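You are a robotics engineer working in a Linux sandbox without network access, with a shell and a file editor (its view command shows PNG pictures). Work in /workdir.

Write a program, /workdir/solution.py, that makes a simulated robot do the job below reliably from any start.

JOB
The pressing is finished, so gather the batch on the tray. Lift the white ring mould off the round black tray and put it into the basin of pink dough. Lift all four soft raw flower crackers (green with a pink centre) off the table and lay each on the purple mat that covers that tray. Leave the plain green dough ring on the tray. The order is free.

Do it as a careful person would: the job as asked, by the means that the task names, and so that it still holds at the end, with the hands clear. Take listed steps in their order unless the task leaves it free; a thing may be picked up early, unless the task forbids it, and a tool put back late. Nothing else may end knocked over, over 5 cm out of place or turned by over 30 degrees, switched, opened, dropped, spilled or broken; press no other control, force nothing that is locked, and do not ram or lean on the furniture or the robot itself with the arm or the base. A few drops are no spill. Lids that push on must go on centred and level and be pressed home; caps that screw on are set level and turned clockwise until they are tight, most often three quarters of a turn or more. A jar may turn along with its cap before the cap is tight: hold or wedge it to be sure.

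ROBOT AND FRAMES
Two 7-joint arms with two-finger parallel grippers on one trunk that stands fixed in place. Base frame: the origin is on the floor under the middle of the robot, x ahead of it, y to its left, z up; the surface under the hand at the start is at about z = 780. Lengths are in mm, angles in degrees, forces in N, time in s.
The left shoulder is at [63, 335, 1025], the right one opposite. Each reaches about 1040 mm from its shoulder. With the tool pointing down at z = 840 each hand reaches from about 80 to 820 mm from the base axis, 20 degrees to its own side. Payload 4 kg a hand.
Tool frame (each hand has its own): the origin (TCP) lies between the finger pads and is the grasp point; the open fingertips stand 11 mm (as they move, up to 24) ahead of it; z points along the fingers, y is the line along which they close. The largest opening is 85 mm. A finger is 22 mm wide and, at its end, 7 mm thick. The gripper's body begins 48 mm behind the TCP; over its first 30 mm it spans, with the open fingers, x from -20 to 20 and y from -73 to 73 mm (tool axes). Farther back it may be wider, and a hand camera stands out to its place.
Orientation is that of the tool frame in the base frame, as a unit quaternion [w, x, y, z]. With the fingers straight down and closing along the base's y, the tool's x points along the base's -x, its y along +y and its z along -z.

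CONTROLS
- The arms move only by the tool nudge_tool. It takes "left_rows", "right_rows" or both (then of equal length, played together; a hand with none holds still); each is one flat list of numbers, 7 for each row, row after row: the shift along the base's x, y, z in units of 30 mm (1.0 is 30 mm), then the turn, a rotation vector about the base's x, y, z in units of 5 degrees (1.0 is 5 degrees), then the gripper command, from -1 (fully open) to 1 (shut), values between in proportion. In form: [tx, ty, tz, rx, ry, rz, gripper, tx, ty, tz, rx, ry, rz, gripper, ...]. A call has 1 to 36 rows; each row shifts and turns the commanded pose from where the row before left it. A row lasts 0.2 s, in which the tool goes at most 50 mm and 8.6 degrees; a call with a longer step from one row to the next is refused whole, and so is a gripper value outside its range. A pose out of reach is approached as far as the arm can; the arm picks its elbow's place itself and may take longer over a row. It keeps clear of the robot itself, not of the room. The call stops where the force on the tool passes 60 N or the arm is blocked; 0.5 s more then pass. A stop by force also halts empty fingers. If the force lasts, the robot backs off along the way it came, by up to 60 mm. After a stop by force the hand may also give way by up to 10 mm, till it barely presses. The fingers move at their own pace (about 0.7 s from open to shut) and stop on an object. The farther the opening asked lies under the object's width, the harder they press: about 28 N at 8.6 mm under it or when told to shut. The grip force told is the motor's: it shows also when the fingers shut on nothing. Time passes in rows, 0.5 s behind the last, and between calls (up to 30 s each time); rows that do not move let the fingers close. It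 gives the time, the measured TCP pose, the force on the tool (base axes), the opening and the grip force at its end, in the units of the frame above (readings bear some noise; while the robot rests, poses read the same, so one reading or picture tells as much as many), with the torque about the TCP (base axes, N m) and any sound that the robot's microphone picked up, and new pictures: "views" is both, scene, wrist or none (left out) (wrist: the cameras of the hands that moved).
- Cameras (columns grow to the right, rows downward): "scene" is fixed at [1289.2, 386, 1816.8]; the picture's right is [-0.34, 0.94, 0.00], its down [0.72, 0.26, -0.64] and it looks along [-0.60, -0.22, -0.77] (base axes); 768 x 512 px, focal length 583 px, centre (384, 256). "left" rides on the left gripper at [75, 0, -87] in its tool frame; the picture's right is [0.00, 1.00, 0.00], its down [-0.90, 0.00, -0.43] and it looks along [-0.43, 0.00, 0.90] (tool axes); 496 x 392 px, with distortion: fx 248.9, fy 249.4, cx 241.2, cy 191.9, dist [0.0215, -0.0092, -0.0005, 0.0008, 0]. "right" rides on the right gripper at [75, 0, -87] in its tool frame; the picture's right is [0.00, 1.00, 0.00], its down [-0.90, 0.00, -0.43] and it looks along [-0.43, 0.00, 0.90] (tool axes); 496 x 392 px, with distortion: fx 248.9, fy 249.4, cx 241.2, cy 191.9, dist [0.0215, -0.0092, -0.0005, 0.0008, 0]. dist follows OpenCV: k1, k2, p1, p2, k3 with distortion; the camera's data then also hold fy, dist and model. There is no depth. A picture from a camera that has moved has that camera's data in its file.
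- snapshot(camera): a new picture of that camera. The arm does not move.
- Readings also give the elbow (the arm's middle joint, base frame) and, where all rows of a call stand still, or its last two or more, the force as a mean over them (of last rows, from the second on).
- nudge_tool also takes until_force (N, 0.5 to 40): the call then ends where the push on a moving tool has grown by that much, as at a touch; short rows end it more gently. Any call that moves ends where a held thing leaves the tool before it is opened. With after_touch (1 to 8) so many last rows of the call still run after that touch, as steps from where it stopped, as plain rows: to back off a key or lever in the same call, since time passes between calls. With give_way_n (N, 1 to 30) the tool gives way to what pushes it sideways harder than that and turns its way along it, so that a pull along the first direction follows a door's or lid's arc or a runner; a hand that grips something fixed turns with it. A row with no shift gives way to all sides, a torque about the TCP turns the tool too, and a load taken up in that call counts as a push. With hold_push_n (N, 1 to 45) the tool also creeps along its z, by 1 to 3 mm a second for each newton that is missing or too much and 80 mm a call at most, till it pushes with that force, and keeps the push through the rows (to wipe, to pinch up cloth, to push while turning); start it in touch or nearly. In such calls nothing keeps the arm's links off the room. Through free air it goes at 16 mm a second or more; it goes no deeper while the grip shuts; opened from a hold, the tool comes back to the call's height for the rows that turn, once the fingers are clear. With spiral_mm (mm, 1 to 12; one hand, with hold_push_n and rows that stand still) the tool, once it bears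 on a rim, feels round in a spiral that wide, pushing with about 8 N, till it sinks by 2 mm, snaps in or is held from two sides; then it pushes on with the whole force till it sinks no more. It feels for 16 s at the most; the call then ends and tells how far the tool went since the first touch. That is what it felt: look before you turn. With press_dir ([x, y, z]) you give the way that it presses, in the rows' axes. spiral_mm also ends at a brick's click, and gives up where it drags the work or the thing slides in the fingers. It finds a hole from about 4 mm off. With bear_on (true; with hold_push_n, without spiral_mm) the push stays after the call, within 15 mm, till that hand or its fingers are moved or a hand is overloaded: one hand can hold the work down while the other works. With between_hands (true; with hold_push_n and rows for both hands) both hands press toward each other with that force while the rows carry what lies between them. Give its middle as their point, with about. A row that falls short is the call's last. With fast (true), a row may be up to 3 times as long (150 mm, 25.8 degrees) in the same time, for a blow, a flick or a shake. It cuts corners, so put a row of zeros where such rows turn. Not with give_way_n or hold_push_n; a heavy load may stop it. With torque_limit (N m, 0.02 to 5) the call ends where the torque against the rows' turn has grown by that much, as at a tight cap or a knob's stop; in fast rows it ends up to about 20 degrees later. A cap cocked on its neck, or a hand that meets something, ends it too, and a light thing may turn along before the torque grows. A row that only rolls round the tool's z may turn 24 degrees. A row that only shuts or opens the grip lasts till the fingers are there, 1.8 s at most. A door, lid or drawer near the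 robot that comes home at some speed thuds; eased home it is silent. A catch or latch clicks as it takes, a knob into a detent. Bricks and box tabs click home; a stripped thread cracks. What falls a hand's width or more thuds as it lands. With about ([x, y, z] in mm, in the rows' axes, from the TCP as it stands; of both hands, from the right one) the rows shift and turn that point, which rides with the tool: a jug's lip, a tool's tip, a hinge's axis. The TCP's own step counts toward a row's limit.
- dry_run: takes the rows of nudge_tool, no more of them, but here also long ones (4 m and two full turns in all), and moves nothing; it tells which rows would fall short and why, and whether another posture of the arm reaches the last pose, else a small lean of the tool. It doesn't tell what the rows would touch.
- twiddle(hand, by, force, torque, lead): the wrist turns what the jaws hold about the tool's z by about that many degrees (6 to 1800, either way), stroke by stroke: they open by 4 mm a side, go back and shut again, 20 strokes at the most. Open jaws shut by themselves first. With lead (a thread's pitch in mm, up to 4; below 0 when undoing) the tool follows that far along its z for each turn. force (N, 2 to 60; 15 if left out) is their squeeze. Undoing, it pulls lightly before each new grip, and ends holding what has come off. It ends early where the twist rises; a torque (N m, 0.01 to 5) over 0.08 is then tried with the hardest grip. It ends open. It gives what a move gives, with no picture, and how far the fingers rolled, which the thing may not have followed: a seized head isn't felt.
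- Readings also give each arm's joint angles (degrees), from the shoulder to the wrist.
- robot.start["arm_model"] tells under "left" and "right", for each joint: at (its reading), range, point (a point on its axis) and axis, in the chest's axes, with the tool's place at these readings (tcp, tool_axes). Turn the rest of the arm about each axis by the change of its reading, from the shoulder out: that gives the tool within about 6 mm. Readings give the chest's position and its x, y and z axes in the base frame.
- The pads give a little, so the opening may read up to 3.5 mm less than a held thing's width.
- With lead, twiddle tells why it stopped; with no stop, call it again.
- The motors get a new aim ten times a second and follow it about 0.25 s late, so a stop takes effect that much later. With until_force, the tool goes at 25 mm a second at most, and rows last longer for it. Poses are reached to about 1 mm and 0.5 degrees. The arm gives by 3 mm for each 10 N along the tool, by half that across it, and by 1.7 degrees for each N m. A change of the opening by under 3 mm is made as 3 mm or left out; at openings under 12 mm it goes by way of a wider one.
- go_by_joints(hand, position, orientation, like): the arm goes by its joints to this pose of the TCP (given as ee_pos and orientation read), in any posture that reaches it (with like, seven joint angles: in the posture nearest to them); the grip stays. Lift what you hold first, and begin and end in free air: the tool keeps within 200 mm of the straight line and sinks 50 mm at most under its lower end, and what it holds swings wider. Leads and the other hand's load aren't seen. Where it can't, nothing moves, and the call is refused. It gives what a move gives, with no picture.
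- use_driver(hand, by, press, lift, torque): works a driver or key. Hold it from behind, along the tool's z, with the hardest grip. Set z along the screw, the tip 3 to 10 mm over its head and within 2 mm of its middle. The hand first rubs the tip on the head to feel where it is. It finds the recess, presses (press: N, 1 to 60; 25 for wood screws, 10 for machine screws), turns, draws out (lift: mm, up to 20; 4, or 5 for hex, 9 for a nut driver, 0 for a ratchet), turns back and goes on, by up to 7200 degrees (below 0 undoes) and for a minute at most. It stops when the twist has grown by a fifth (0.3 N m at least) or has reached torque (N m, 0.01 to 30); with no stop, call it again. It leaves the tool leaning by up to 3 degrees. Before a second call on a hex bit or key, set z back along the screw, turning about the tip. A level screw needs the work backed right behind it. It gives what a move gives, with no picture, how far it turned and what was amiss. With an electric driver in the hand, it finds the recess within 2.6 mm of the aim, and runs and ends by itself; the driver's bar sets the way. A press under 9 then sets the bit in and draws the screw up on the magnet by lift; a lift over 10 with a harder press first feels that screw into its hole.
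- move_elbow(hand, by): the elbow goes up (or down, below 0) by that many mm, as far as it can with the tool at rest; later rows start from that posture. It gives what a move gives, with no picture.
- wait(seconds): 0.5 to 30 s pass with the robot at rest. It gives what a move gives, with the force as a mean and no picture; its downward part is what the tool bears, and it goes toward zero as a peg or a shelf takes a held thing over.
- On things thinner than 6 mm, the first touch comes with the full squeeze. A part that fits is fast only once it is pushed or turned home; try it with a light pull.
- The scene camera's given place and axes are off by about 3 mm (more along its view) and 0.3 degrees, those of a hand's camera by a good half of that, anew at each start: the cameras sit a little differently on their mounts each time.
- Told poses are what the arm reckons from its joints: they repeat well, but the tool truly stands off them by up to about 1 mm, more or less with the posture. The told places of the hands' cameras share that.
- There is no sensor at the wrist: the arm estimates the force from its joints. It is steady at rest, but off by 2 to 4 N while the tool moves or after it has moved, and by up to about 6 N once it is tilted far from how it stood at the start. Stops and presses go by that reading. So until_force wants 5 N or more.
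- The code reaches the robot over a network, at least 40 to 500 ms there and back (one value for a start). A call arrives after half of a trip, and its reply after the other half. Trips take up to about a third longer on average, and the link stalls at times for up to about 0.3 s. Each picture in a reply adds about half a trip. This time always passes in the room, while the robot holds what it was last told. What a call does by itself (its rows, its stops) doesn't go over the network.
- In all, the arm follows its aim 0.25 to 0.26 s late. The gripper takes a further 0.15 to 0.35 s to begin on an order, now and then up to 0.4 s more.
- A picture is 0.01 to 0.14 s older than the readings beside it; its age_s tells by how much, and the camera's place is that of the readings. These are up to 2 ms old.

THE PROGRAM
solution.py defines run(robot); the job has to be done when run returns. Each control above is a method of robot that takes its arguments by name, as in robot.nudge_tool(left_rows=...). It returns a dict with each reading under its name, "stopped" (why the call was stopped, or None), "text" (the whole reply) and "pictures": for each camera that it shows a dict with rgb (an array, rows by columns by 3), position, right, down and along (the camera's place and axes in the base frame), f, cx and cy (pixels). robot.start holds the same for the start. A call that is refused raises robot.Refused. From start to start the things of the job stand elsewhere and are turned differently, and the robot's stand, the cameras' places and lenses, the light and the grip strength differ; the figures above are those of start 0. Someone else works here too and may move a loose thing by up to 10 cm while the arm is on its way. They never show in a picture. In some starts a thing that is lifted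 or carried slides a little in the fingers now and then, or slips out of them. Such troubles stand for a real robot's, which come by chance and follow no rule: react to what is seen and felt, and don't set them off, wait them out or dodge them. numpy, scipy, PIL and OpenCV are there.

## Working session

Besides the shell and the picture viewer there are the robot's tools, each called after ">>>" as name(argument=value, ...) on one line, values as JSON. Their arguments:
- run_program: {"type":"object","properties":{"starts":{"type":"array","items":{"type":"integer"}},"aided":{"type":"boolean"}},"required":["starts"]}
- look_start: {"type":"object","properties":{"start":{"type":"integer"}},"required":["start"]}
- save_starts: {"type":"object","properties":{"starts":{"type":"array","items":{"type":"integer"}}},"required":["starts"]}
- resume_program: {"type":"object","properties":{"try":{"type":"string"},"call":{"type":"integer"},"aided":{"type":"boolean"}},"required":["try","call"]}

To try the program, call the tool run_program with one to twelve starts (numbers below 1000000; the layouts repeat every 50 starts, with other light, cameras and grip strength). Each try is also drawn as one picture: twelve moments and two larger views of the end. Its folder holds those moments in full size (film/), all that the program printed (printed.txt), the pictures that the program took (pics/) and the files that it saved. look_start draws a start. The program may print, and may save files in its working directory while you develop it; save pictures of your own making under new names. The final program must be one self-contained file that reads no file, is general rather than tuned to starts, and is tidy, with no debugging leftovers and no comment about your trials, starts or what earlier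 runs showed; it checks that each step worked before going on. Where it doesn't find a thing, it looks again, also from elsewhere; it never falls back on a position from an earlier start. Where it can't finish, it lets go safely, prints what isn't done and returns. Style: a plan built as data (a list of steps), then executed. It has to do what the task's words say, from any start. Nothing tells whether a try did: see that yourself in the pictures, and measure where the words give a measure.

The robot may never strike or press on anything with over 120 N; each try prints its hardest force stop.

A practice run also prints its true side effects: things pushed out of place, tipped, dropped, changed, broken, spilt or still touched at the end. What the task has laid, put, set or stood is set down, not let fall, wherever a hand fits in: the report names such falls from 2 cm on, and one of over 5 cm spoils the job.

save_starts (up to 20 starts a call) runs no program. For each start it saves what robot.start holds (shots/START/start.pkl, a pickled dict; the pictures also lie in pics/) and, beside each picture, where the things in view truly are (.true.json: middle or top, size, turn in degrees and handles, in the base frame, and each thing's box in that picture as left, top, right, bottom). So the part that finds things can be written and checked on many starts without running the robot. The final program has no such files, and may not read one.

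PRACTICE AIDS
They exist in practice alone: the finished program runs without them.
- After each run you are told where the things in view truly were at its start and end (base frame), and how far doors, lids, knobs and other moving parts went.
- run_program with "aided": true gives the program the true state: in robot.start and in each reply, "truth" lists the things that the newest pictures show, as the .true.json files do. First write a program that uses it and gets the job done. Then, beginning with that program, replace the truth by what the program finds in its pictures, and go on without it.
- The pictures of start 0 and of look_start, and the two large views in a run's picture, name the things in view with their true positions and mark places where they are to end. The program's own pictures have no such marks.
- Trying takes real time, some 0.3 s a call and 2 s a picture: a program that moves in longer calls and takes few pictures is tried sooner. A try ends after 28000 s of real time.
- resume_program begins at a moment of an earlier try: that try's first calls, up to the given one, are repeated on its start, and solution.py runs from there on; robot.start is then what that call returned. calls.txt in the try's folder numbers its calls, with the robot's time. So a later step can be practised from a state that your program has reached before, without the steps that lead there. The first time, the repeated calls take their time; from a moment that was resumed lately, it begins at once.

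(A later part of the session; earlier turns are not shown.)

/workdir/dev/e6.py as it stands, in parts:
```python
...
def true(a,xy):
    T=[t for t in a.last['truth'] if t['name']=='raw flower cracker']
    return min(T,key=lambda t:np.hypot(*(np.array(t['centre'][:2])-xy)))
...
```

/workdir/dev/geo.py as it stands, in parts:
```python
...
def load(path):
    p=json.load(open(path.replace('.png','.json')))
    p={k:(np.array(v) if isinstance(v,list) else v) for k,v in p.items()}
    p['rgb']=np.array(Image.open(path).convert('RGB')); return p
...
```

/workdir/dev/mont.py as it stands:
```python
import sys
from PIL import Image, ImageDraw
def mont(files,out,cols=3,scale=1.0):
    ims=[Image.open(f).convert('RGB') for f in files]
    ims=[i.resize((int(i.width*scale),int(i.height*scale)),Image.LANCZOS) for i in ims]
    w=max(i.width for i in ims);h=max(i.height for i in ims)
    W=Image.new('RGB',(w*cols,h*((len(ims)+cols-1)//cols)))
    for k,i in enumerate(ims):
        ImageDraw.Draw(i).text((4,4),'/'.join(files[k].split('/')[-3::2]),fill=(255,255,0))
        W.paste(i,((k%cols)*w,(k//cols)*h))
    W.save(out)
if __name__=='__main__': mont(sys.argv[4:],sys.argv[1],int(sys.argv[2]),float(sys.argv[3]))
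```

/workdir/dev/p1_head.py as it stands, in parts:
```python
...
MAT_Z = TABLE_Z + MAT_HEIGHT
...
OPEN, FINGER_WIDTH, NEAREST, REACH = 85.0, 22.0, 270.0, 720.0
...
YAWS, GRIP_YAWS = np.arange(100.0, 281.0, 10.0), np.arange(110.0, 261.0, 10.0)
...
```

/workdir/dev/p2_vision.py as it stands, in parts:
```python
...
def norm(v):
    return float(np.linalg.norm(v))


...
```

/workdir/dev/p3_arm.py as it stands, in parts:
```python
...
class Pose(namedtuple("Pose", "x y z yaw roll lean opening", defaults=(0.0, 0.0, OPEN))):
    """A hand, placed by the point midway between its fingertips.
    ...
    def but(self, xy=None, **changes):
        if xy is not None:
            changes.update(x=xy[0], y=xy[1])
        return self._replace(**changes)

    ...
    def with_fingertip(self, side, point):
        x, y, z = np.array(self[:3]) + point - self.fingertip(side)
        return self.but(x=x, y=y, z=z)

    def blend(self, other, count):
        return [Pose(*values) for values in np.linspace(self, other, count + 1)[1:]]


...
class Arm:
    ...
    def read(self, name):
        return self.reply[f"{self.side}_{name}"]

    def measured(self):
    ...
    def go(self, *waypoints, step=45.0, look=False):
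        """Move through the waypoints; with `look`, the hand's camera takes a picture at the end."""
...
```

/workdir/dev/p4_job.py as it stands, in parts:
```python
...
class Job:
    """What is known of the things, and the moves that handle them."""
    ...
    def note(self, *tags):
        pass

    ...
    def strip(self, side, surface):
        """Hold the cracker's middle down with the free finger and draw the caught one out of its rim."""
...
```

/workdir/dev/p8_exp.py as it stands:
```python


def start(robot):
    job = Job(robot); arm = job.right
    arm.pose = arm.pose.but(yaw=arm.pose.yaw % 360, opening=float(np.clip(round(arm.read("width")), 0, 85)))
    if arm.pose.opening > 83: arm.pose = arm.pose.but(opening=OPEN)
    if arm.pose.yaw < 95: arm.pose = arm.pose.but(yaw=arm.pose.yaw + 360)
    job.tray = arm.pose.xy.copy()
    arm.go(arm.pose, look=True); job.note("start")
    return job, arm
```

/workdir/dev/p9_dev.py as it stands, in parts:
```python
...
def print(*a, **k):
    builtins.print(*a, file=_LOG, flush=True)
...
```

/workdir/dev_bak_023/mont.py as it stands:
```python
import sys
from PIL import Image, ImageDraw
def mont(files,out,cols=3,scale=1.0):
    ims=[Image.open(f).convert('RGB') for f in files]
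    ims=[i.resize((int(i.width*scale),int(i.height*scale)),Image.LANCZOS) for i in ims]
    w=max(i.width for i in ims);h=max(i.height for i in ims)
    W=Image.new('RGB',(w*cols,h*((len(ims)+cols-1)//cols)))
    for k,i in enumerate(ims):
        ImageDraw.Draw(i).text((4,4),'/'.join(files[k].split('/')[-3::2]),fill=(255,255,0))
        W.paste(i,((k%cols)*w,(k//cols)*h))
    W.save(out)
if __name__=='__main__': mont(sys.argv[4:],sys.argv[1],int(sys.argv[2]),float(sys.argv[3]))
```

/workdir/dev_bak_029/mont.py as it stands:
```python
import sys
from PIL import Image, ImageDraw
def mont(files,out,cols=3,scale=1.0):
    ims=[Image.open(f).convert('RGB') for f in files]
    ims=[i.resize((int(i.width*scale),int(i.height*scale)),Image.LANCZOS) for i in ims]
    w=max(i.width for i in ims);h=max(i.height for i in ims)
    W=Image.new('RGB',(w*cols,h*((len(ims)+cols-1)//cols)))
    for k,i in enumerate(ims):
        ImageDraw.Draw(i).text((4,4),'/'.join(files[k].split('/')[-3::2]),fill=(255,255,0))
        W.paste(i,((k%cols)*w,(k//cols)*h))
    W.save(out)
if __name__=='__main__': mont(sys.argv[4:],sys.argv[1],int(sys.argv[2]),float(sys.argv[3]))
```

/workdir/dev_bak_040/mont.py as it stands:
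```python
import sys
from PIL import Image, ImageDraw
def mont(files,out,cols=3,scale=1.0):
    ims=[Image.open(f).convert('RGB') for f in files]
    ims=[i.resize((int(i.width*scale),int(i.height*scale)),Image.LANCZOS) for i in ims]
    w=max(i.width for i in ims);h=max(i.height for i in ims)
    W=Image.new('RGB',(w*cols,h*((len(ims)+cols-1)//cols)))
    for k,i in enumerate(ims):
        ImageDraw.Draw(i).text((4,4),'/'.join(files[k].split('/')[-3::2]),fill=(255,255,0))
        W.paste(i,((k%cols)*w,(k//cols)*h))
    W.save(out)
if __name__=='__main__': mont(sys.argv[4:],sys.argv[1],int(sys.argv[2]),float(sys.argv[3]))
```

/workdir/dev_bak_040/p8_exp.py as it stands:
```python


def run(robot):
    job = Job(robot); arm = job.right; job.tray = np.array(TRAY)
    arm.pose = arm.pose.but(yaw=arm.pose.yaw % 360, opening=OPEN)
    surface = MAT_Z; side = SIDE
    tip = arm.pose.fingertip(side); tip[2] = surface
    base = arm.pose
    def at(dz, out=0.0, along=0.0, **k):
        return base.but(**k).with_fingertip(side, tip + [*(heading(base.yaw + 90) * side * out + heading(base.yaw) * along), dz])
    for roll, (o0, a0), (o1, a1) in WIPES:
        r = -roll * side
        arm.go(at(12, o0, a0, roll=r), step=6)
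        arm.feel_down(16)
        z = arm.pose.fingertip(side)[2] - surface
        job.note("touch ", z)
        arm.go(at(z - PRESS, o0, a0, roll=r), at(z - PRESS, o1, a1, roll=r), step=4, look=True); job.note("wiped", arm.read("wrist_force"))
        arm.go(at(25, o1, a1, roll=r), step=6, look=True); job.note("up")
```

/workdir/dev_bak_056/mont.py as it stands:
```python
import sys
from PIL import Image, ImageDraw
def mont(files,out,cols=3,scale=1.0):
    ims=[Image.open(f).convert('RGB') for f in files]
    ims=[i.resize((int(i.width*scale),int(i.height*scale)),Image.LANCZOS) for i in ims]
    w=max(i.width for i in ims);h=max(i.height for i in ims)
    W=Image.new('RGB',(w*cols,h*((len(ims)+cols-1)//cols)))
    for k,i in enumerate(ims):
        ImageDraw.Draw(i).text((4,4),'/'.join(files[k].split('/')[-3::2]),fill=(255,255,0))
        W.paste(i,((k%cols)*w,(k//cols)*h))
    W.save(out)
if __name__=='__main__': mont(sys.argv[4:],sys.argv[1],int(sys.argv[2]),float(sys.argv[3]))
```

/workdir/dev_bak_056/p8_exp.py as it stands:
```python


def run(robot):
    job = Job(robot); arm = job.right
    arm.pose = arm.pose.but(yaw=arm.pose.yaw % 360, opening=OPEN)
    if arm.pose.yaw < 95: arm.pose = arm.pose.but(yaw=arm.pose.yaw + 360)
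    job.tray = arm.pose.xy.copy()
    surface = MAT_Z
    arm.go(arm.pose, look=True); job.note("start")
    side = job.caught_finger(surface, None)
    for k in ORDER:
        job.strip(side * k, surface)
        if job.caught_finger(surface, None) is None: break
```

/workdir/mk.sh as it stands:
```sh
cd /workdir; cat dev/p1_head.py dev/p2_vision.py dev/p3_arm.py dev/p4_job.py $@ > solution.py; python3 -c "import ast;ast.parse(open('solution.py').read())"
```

View /workdir/v/a.png

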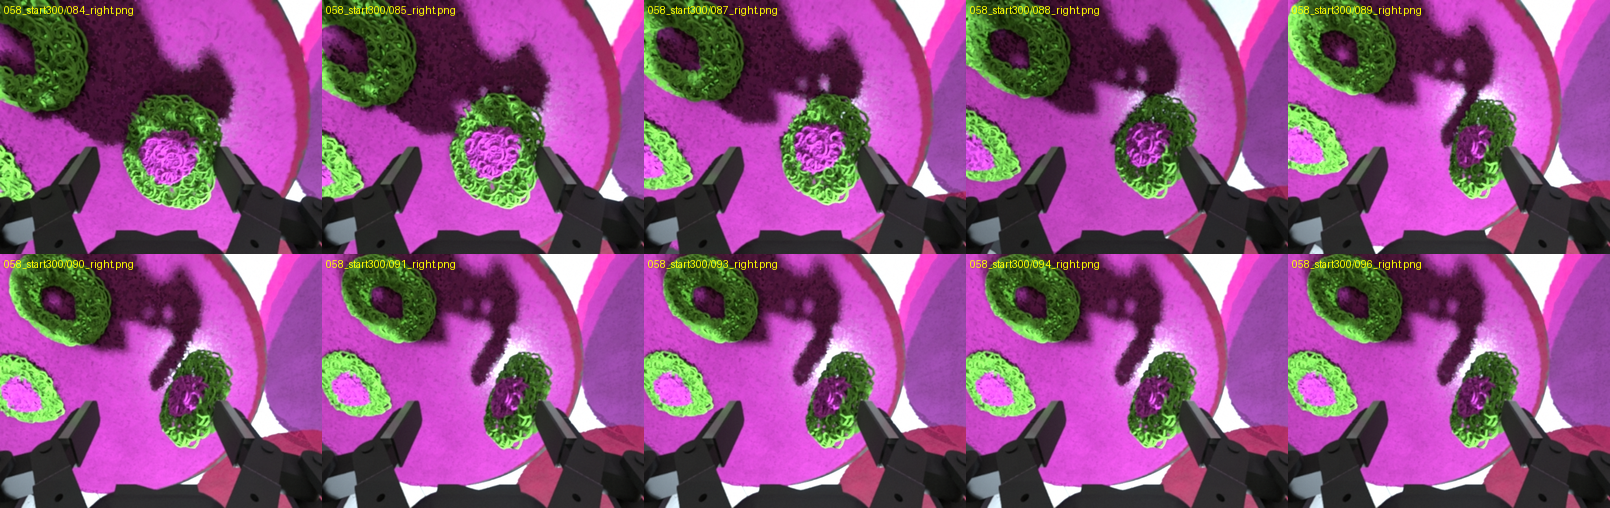

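```bash
cd /workdir; cat > dev/x1.py <<'P'

def run(robot):
    job, arm = start(robot)
    L = job.left; L.pose = L.pose.but(yaw=180.0, opening=OPEN)
    arm.go(arm.pose.but(z=MAT_Z + 160), step=12, look=True); job.note("raised")
    P = np.array([480, 40, MAT_Z + 160.0])
    arm.go(arm.pose.with_fingertip(1, P), step=10)
    view = Pose(P[0], P[1] + 45, P[2] - 5, 270.0, 0.0, 60.0)
    L.go(view.but(y=P[1] + 160, z=P[2] + 40), view, step=25, look=True)
    for yaw in (215, 170, 125):
        path = [p.with_fingertip(1, P) for p in arm.pose.blend(arm.pose.but(yaw=yaw), 12)]
        if yaw == 215: L.go(view.but(y=P[1] + 75), step=25)
        arm.go(*path, *[path[-1]] * 8); L.go(L.pose, look=True); job.note("raised", yaw)
P
sh mk.sh dev/p9_dev.py dev/p8_exp.py dev/x1.py
```

```text
(no output)
```

>>> resume_program(try="057_start300", call=62, aided=true)

```text
start 300: the program ran to its end; ended at 174 s after 11 calls; force stops 0; side effects: none; picture: runs/059_start300/film.png
truly, at the start (base frame, mm): ring mould middle [484.0, 21.0, 842.0], turned 107.0 degrees; pink dough basin middle [784.0, 450.0, 863.0], turned -90.0 degrees; raw flower cracker middle [352.0, -335.0, 784.0]; round tray top top [449.0, 8.0, 832.0], turned -90.0 degrees; raw flower cracker middle [361.0, -449.0, 784.0]; raw flower cracker middle [485.0, -306.0, 785.0]; raw flower cracker middle [500.0, -449.0, 784.0]; net mat middle [439.0, 2.0, 835.0], its own corners [[301.0, 143.0, 835.0], [301.0, -135.0, 835.0], [561.0, -152.0, 835.0], [578.0, 141.0, 835.0]], 100% lying open; net mat middle [448.0, 8.0, 834.0], its own corners [[318.0, 157.0, 834.0], [296.0, -124.0, 834.0], [578.0, -142.0, 834.0], [583.0, 154.0, 834.0]], 100% lying open; net mat middle [453.0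, 12.0, 833.0], its own corners [[311.0, 158.0, 833.0], [320.0, -144.0, 833.0], [595.0, -134.0, 833.0], [585.0, 166.0, 833.0]], 100% lying open; round footed tray middle [449.0, 8.0, 806.0], turned -90.0 degrees; green dough ring middle [436.0, 141.0, 839.0]
truly, at the end (base frame, mm): ring mould middle [846.0, 494.0, 793.0], turned 107.0 degrees; pink dough basin middle [784.0, 450.0, 863.0], turned -90.0 degrees; raw flower cracker middle [585.0, 9.0, 843.0]; round tray top top [449.0, 8.0, 832.0], turned -90.0 degrees; raw flower cracker middle [361.0, -449.0, 784.0]; raw flower cracker middle [360.0, 48.0, 841.0]; raw flower cracker middle [500.0, -449.0, 784.0]; green dough ring middle [437.0, 140.0, 839.0]; net mat middle [454.0, 11.0, 833.0], its own corners [[311.0, 158.0, 833.0], [320.0, -144.0, 833.0], [596.0, -135.0, 833.0], [586.0, 166.0, 833.0]], 100% lying open; net mat middle [449.0, 7.0, 834.0], its own corners [[319.0, 157.0, 834.0], [296.0, -125.0, 834.0], [579.0, -143.0, 834.0], [583.0, 153.0, 834.0]], 100% lying open; net mat middle [439.0, 1.0, 835.0], its own corners [[301.0, 143.0, 835.0], [300.0, -135.0, 835.0], [560.0, -154.0, 835.0], [580.0, 139.0, 835.0]], 100% lying open; round footed tray middle [449.0, 8.0, 806.0], turned -90.0 degrees; pink dough plunger middle [392.0, 409.0, 815.0], turned 16.0 degrees; packing strap offcut middle [562.0, 336.0, 780.0], its own corners [[465.0, 319.0, 780.0], [459.0, 302.0, 780.0], [664.0, 355.0, 780.0], [660.0, 369.0, 780.0]], 100% lying open; pink dough press middle [388.0, 422.0, 813.0], turned 16.0 degrees; bamboo stick middle [499.0, 401.0, 782.0], turned -86.0 degrees
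```

```bash
cd /workdir; cat runs/059_start300/log.txt; python3 dev/mont.py v/a.png 3 1 $(ls runs/059_start300/pics/*_right.png | tail -2) $(ls runs/059_start300/pics/*_left.png | tail -4)
```

```text
  start    t 142  ; w 85.2 gf 0.0 Fz -0.4 tipz 859.4 | z 851 top 870 rel -8.4 d 7 11 r 13
  raised   t 146  ; w 85.2 gf 0.0 Fz -0.4 tipz 995.0 | z 843 top 850 rel -152.0 d 28 67 r 72
  raised   t 162 215 ; w 85.9 gf 0.0 Fz 1.4 tipz 990.5 | z 841 top 847 rel -149.5 d 69 -122 r 164
  raised   t 168 170 ; w 85.2 gf 0.0 Fz 2.7 tipz 991.0 | z 841 top 847 rel -150.0 d 67 -120 r 164
  raised   t 174 125 ; w 85.2 gf 0.0 Fz 3.7 tipz 991.0 | z 841 top 847 rel -150.0 d 67 -120 r 164
```

View /workdir/v/a.png

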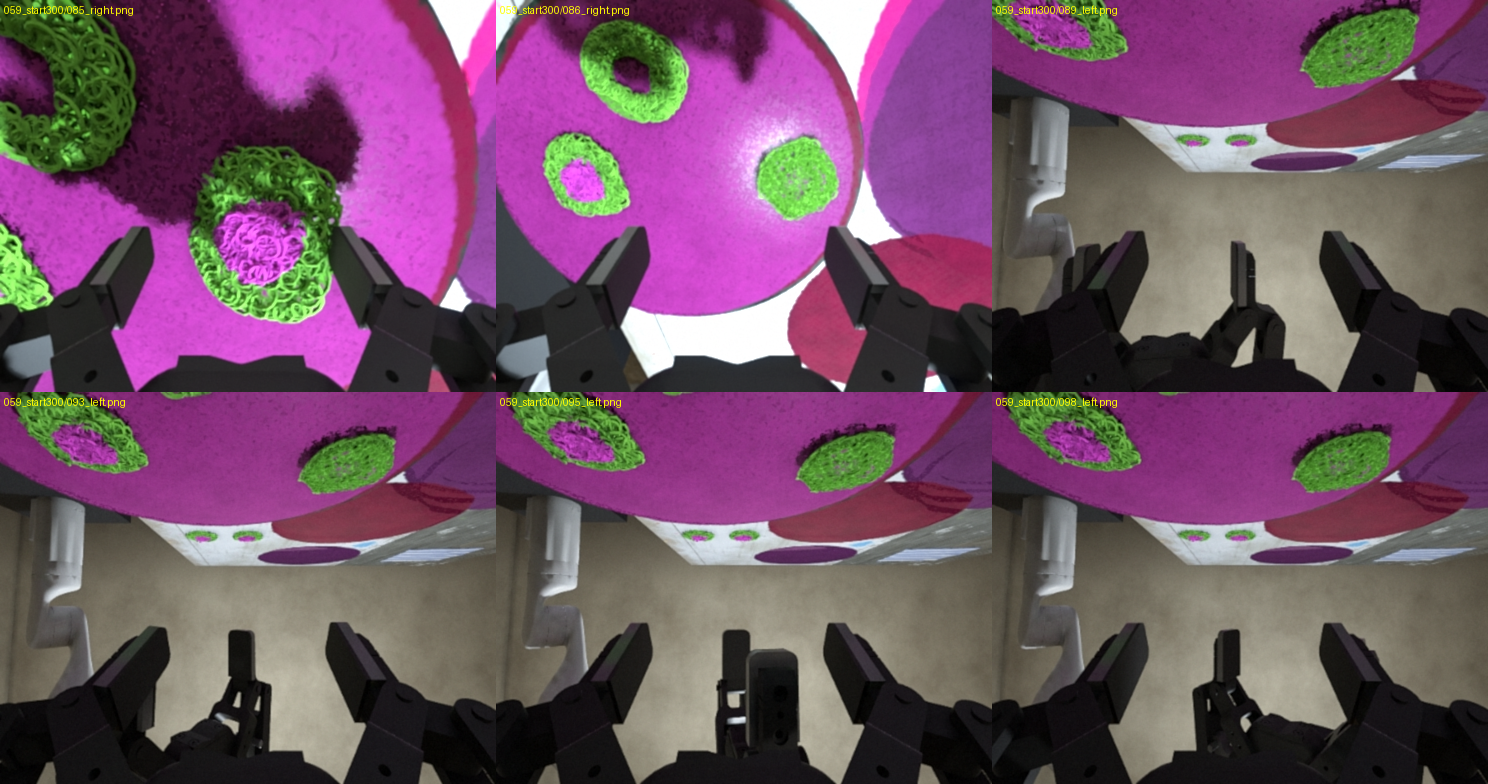

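```bash
cd /workdir; cat > dev/x1.py <<'P'

def run(robot):
    job, arm = start(robot)
    arm.pose = arm.pose.but(opening=56.0); arm.pose = arm.measured()
    for k in range(9):
        arm.go(arm.pose.but(z=arm.pose.z + (4 if k < 5 else 15)), step=6, look=True); job.note("raised", k)
P
sed -i 's/    arm.go(arm.pose, look=True); job.note("start")/    arm.pose = arm.measured() if arm.pose.opening == OPEN else arm.pose.but(opening=56.0); arm.pose = arm.measured()\n    arm.go(arm.pose, look=True); job.note("start")/' dev/p8_exp.py
sh mk.sh dev/p9_dev.py dev/p8_exp.py dev/x1.py
```

```text
(no output)
```

>>> resume_program(try="057_start312", call=84, aided=true)

```text
start 312: the program crashed; ended at 185 s after 10 calls; force stops 0; side effects: none; picture: runs/060_start312/film.png
truly, at the start (base frame, mm): ring mould middle [458.0, 11.0, 842.0], turned -94.0 degrees; pink dough basin middle [733.0, 500.0, 863.0], turned -90.0 degrees; raw flower cracker middle [302.0, -285.0, 784.0]; round tray top top [399.0, 58.0, 832.0], turned -90.0 degrees; raw flower cracker middle [311.0, -399.0, 784.0]; raw flower cracker middle [435.0, -256.0, 785.0]; raw flower cracker middle [450.0, -399.0, 784.0]; net mat middle [398.0, 58.0, 834.0], its own corners [[268.0, 207.0, 834.0], [246.0, -74.0, 834.0], [528.0, -92.0, 834.0], [533.0, 204.0, 834.0]], 100% lying open; net mat middle [390.0, 53.0, 835.0], its own corners [[250.0, 193.0, 835.0], [252.0, -85.0, 835.0], [512.0, -100.0, 835.0], [529.0, 191.0, 835.0]], 100% lying open; net mat middle [403.0, 62.0, 833.0], its own corners [[261.0, 208.0, 833.0], [270.0, -94.0, 833.0], [545.0, -84.0, 833.0], [535.0, 216.0, 833.0]], 100% lying open; round footed tray middle [399.0, 58.0, 806.0], turned -90.0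 degrees; green dough ring middle [386.0, 192.0, 839.0]
truly, at the end (base frame, mm): ring mould middle [799.0, 544.0, 793.0], turned -91.0 degrees; pink dough basin middle [733.0, 500.0, 863.0], turned -90.0 degrees; raw flower cracker middle [302.0, -285.0, 784.0]; round tray top top [399.0, 58.0, 832.0], turned -90.0 degrees; raw flower cracker middle [327.0, -444.0, 790.0]; raw flower cracker middle [314.0, 97.0, 841.0]; raw flower cracker middle [472.0, 95.0, 841.0]; pink dough plunger middle [342.0, 459.0, 815.0], turned 16.0 degrees; pink dough press middle [338.0, 473.0, 813.0], turned 16.0 degrees; green dough paddle middle [316.0, 676.0, 932.0], turned 121.0 degrees; pink dough paddle middle [603.0, 487.0, 893.0], turned 30.0 degrees; bamboo stick middle [449.0, 451.0, 782.0], turned -86.0 degrees; packing strap offcut middle [512.0, 386.0, 780.0], its own corners [[415.0, 369.0, 780.0], [409.0, 352.0, 780.0], [614.0, 405.0, 780.0], [610.0, 419.0, 780.0]], 100% lying open; green dough ring middle [395.0, 185.0, 839.0]; net mat middle [705.0, -290.0, 781.0], its own corners [[581.0, -125.0, 781.0], [569.0, -442.0, 781.0], [858.0, -426.0, 781.0], [841.0, -138.0, 784.0]], 100% lying open; pink dough middle [674.0, 484.0, 806.0]
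Traceback (most recent call last):
  File "solution.py", line 1013, in run
    arm.go(arm.pose.but(z=arm.pose.z + (4 if k < 5 else 15)), step=6, look=True); job.note("raised", k)
    ~~~~~~^^^^^^^^^^^^^^^^^^^^^^^^^^^^^^^^^^^^^^^^^^^^^^^^^^^^^^^^^^^^^^^^^^^^^^
  File "solution.py", line 365, in go
    raise Trouble(self.reply["stopped"] or f"the {self.side} hand fell short of its goal")
<run_path>.Trouble: stopped in row 3 (right hand): the held thing left the tool; the commanded pose is now the measured one
```

```bash
cd /workdir; cat runs/060_start312/log.txt; python3 dev/mont.py v/a.png 4 0.8 runs/057_start312/pics/102_right.png runs/057_start312/pics/107_right.png $(ls runs/060_start312/pics/*_right.png | tail -10)
```

```text
  start    t 174  ; w 56.4 gf 3.2 Fz 6.4 tipz 779.8 | z 786 top 798 rel 6.2 d 7 3 r 7
  raised   t 175 0 ; w 56.4 gf 2.1 Fz 2.4 tipz 783.1 | z 787 top 799 rel 3.9 d 7 1 r 7
  raised   t 176 1 ; w 55.9 gf 2.2 Fz 1.8 tipz 786.6 | z 790 top 804 rel 3.4 d 7 -1 r 7
  raised   t 177 2 ; w 55.9 gf 1.4 Fz -0.2 tipz 790.9 | z 795 top 809 rel 4.1 d 7 -1 r 6
  raised   t 178 3 ; w 55.9 gf 1.0 Fz -0.3 tipz 795.1 | z 799 top 813 rel 3.9 d 7 -1 r 6
  raised   t 179 4 ; w 55.9 gf 1.7 Fz 0.9 tipz 798.7 | z 803 top 817 rel 4.3 d 7 -1 r 7
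  raised   t 181 5 ; w 55.9 gf 1.4 Fz 1.2 tipz 813.8 | z 818 top 832 rel 4.2 d 7 -1 r 7
  raised   t 182 6 ; w 55.9 gf 1.5 Fz -0.1 tipz 828.3 | z 833 top 847 rel 4.7 d 7 -1 r 7
  raised   t 183 7 ; w 55.9 gf 0.9 Fz -0.4 tipz 844.1 | z 844 top 866 rel -0.1 d 4 -2 r 4
```

View /workdir/v/a.png

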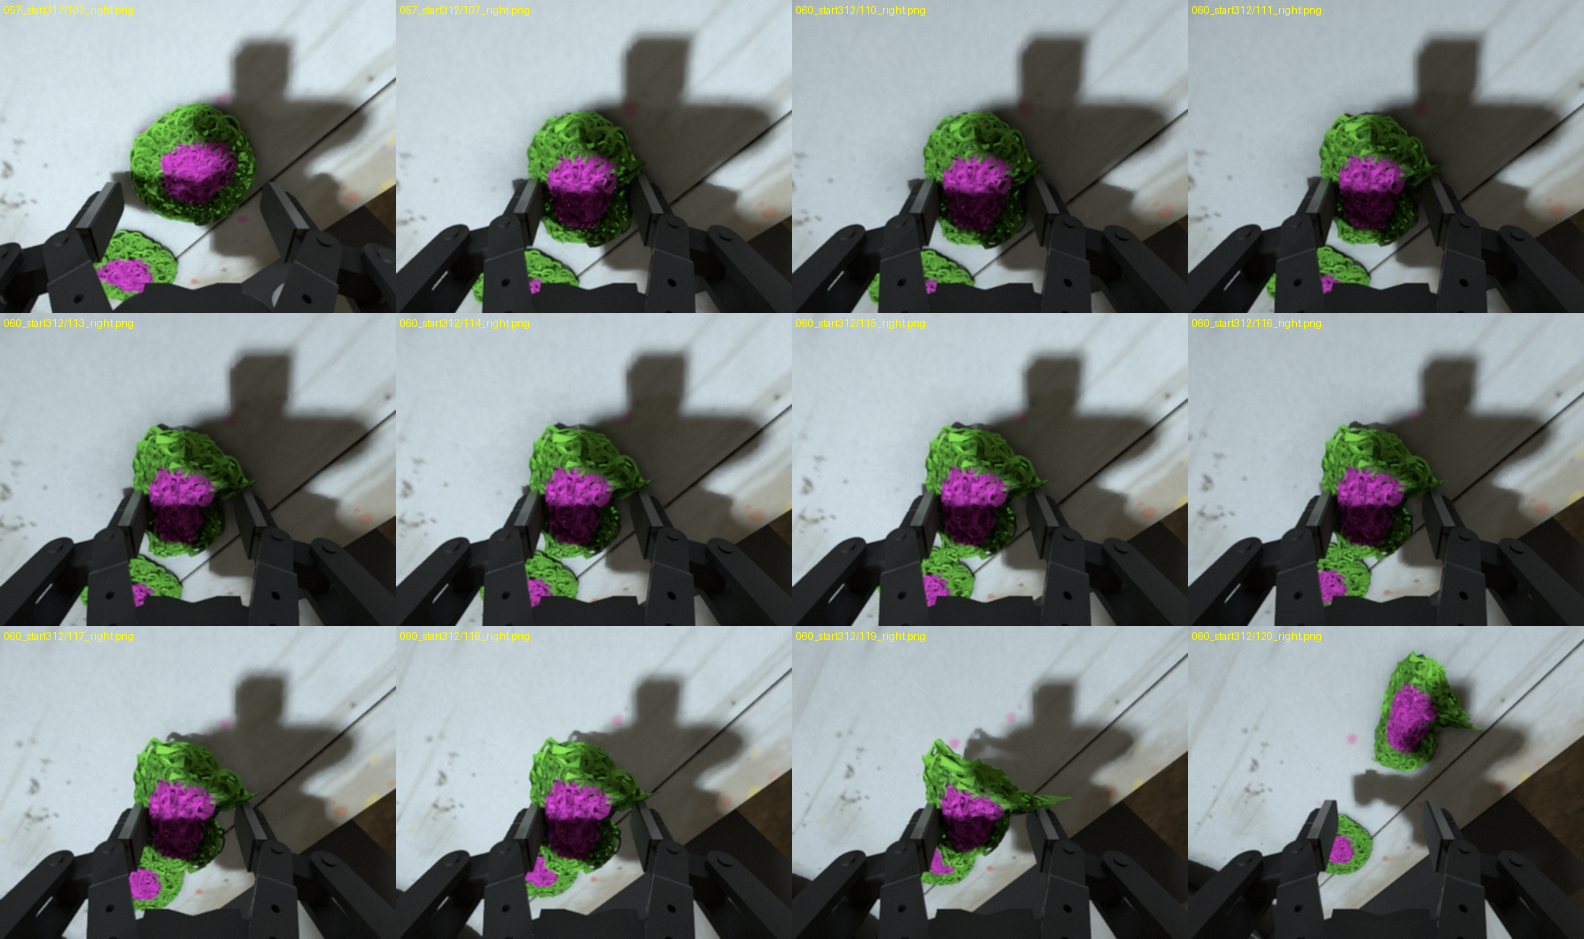

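```bash
cd /workdir; python3 - <<'P'
import json,pickle
for s in range(20):
    T=json.load(open(f'shots/{s}/pics/000_scene.true.json'))['things']
    st=pickle.load(open(f'shots/{s}/start.pkl','rb'))
    g=lambda n:[t['centre'][:2] for t in T if t['name']==n]
    print(s,g('round footed tray'),g('ring mould'),st['left_ee_pos'])
P
python3 - <<'P'
import json
for d in ('057_start300','057_start301','057_start312'):
    print(json.load(open(f'/workdir/runs/{d}/pics/000_left.json'))['position'])
for s in (0,1,12): print(json.load(open(f'/workdir/shots/{s}/pics/000_left.json'))['position'])
P
```

```text
0 [[449.0, 8.0]] [[484.0, 21.0]] [457.0, 48.8, 1172.0]
1 [[399.0, 8.0]] [[341.0, -15.0]] [456.0, 53.7, 1160.7]
2 [[449.0, 58.0]] [[581.0, 23.0]] [364.1, 95.0, 1183.0]
3 [[449.0, 58.0]] [[394.0, -36.0]] [371.3, 62.1, 1136.5]
4 [[349.0, 58.0]] [[244.0, 35.0]] [459.1, 21.8, 1180.5]
5 [[449.0, 58.0]] [[579.0, 37.0]] [455.8, 61.7, 1174.4]
6 [[449.0, 58.0]] [[540.0, -31.0]] [369.5, 69.3, 1136.0]
7 [[399.0, 58.0]] [[331.0, 29.0]] [370.7, 61.9, 1169.2]
8 [[399.0, 8.0]] [[378.0, -79.0]] [372.9, 51.1, 1193.4]
9 [[449.0, 8.0]] [[399.0, -71.0]] [372.1, 53.3, 1160.4]
10 [[449.0, -42.0]] [[437.0, -82.0]] [457.4, 43.6, 1206.8]
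11 [[399.0, 58.0]] [[448.0, 57.0]] [368.7, 75.2, 1160.1]
12 [[399.0, 58.0]] [[458.0, 11.0]] [458.7, 37.4, 1212.0]
13 [[399.0, -42.0]] [[339.0, -122.0]] [456.0, -53.0, 1182.7]
14 [[399.0, 8.0]] [[447.0, -8.0]] [375.8, -0.5, 1135.9]
15 [[399.0, 8.0]] [[360.0, -49.0]] [543.6, 22.9, 1136.0]
16 [[399.0, 58.0]] [[449.0, -6.0]] [457.7, 45.9, 1217.0]
17 [[399.0, 58.0]] [[510.0, 9.0]] [458.6, 43.3, 1184.4]
18 [[399.0, 8.0]] [[299.0, -42.0]] [459.8, 3.9, 1203.3]
19 [[399.0, 8.0]] [[372.0, -21.0]] [375.9, -16.2, 1136.3]
[383.5, 19.5, 1270.1]
[300.0, 29.6, 1331.7]
[381.3, 48.8, 1267.1]
[383.0, 48.9, 1258.8]
[381.5, 54.1, 1247.8]
[383.8, 38.2, 1298.7]
```

```bash
cd /workdir; cat > dev/p8_bench.py <<'P'


_MOULDS = {0:(484,21),1:(341,-15),2:(581,23),3:(394,-36),4:(244,35),5:(579,37),6:(540,-31),7:(331,29),8:(378,-79),9:(399,-71),10:(437,-82),11:(448,57),12:(458,11),13:(339,-122),14:(447,-8),15:(360,-49),16:(449,-6),17:(510,9),18:(299,-42),19:(372,-21)}
_take = Job.take_cracker
_DEFAULTS = {}
def _take2(self, xy, *a):
    m = [t for t in self.robot.start["truth"] if t["name"] == "ring mould"][0]["centre"][:2]
    layout = min(_MOULDS, key=lambda k: norm(np.subtract(_MOULDS[k], m)))
    homes = dict(A=(-97, -343), B=(-88, -457), C=(36, -314), D=(51, -457))
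    name = min(homes, key=lambda k: norm(self.tray + homes[k] - xy))
    fresh = name not in getattr(self, "_done", "") and norm(self.tray + homes[name] - xy) < 20
    self._done = getattr(self, "_done", "") + name
    globals().update(_DEFAULTS)
    cfg = config(layout, name) if fresh else {}
    for k in cfg: _DEFAULTS.setdefault(k, globals()[k])
    globals().update(cfg)
    print("  PUSH", name if fresh else name.lower(), cfg)
    return _take(self, xy, *a)
Job.take_cracker = _take2
P
cat > dev/p8_cfg.py <<'P'

def config(layout, name):
    return dict(GRIP_YAWS=[float({0:110, 2:120, 3:140, 5:150, 6:160, 9:170, 10:180, 1:190, 8:200, 13:215, 14:230, 19:245}[layout])])
P
cat > dev/t_map.py <<'P'
import glob,re,sys
rows=[]
for d in sorted(sum([glob.glob(f'runs/{r}_*') for r in sys.argv[1:]],[])):
    try: L=open(d+'/log.txt').read().splitlines()
    except: continue
    cur=None
    for l in L:
        w=l.split()
        if l.startswith('  PUSH'):
            cur=dict(run=d[5:].replace('_start','/'),name=w[1],cfg=' '.join(w[2:]),yaw=0,side=0,rel=[],n='',top=None,op='',w=0,d='',j=''); rows.append(cur)
        elif cur is None: continue
        elif l.startswith('  felt'):
            nums=l.split('[')[0].split(); cur.update(yaw=float(nums[-1]),side=int(nums[3]),w=float(nums[-2]))
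        elif l.startswith('  jaws') and 'rel' in w and not cur['op']:
            cur['rel'].append(round(float(w[w.index('rel')+1])))
            if not cur['d']: cur['d']='d%s,%s'%tuple(w[w.index('d')+1:w.index('d')+3]); cur['j']='j%.0f,%.0f,%.0f'%tuple(100*float(x) for x in w[3:6])
        elif l.startswith('  open') and 'top' in w: cur['op']='o%.0f'%(float(w[w.index('top')+1])-836)
        elif l.startswith('  strip'): cur['n']+='+' if float(w[3])>0 else '-'
        elif l.startswith('Setback'): cur['n']+='S(%s)'%l.split(':',1)[1][:30].strip()
        elif l.startswith('Not done'): cur['n']+='FAIL'
        elif l.startswith('  raised') and 'top' in w: cur['top']=float(w[w.index('top')+1])-836
for c in sorted(rows,key=lambda c:(c['name'],c['yaw'])):
    print(c['name'],'y%.0f%s'%(c['yaw'],'+' if c['side']>0 else '-'),'w%.0f'%c['w'],c['d'],c['j'],str(c['rel']).replace(' ',''),c['op'],c['n'],'' if c['top'] is None else 't%.0f'%c['top'],c['run'][4:],re.sub(r"'GRIP_YAWS': \[.*?\],? ?|[{}']",'',c['cfg']))
P
sh mk.sh dev/p9_dev.py dev/p8_cfg.py dev/p8_bench.py
```

```text
(no output)
```

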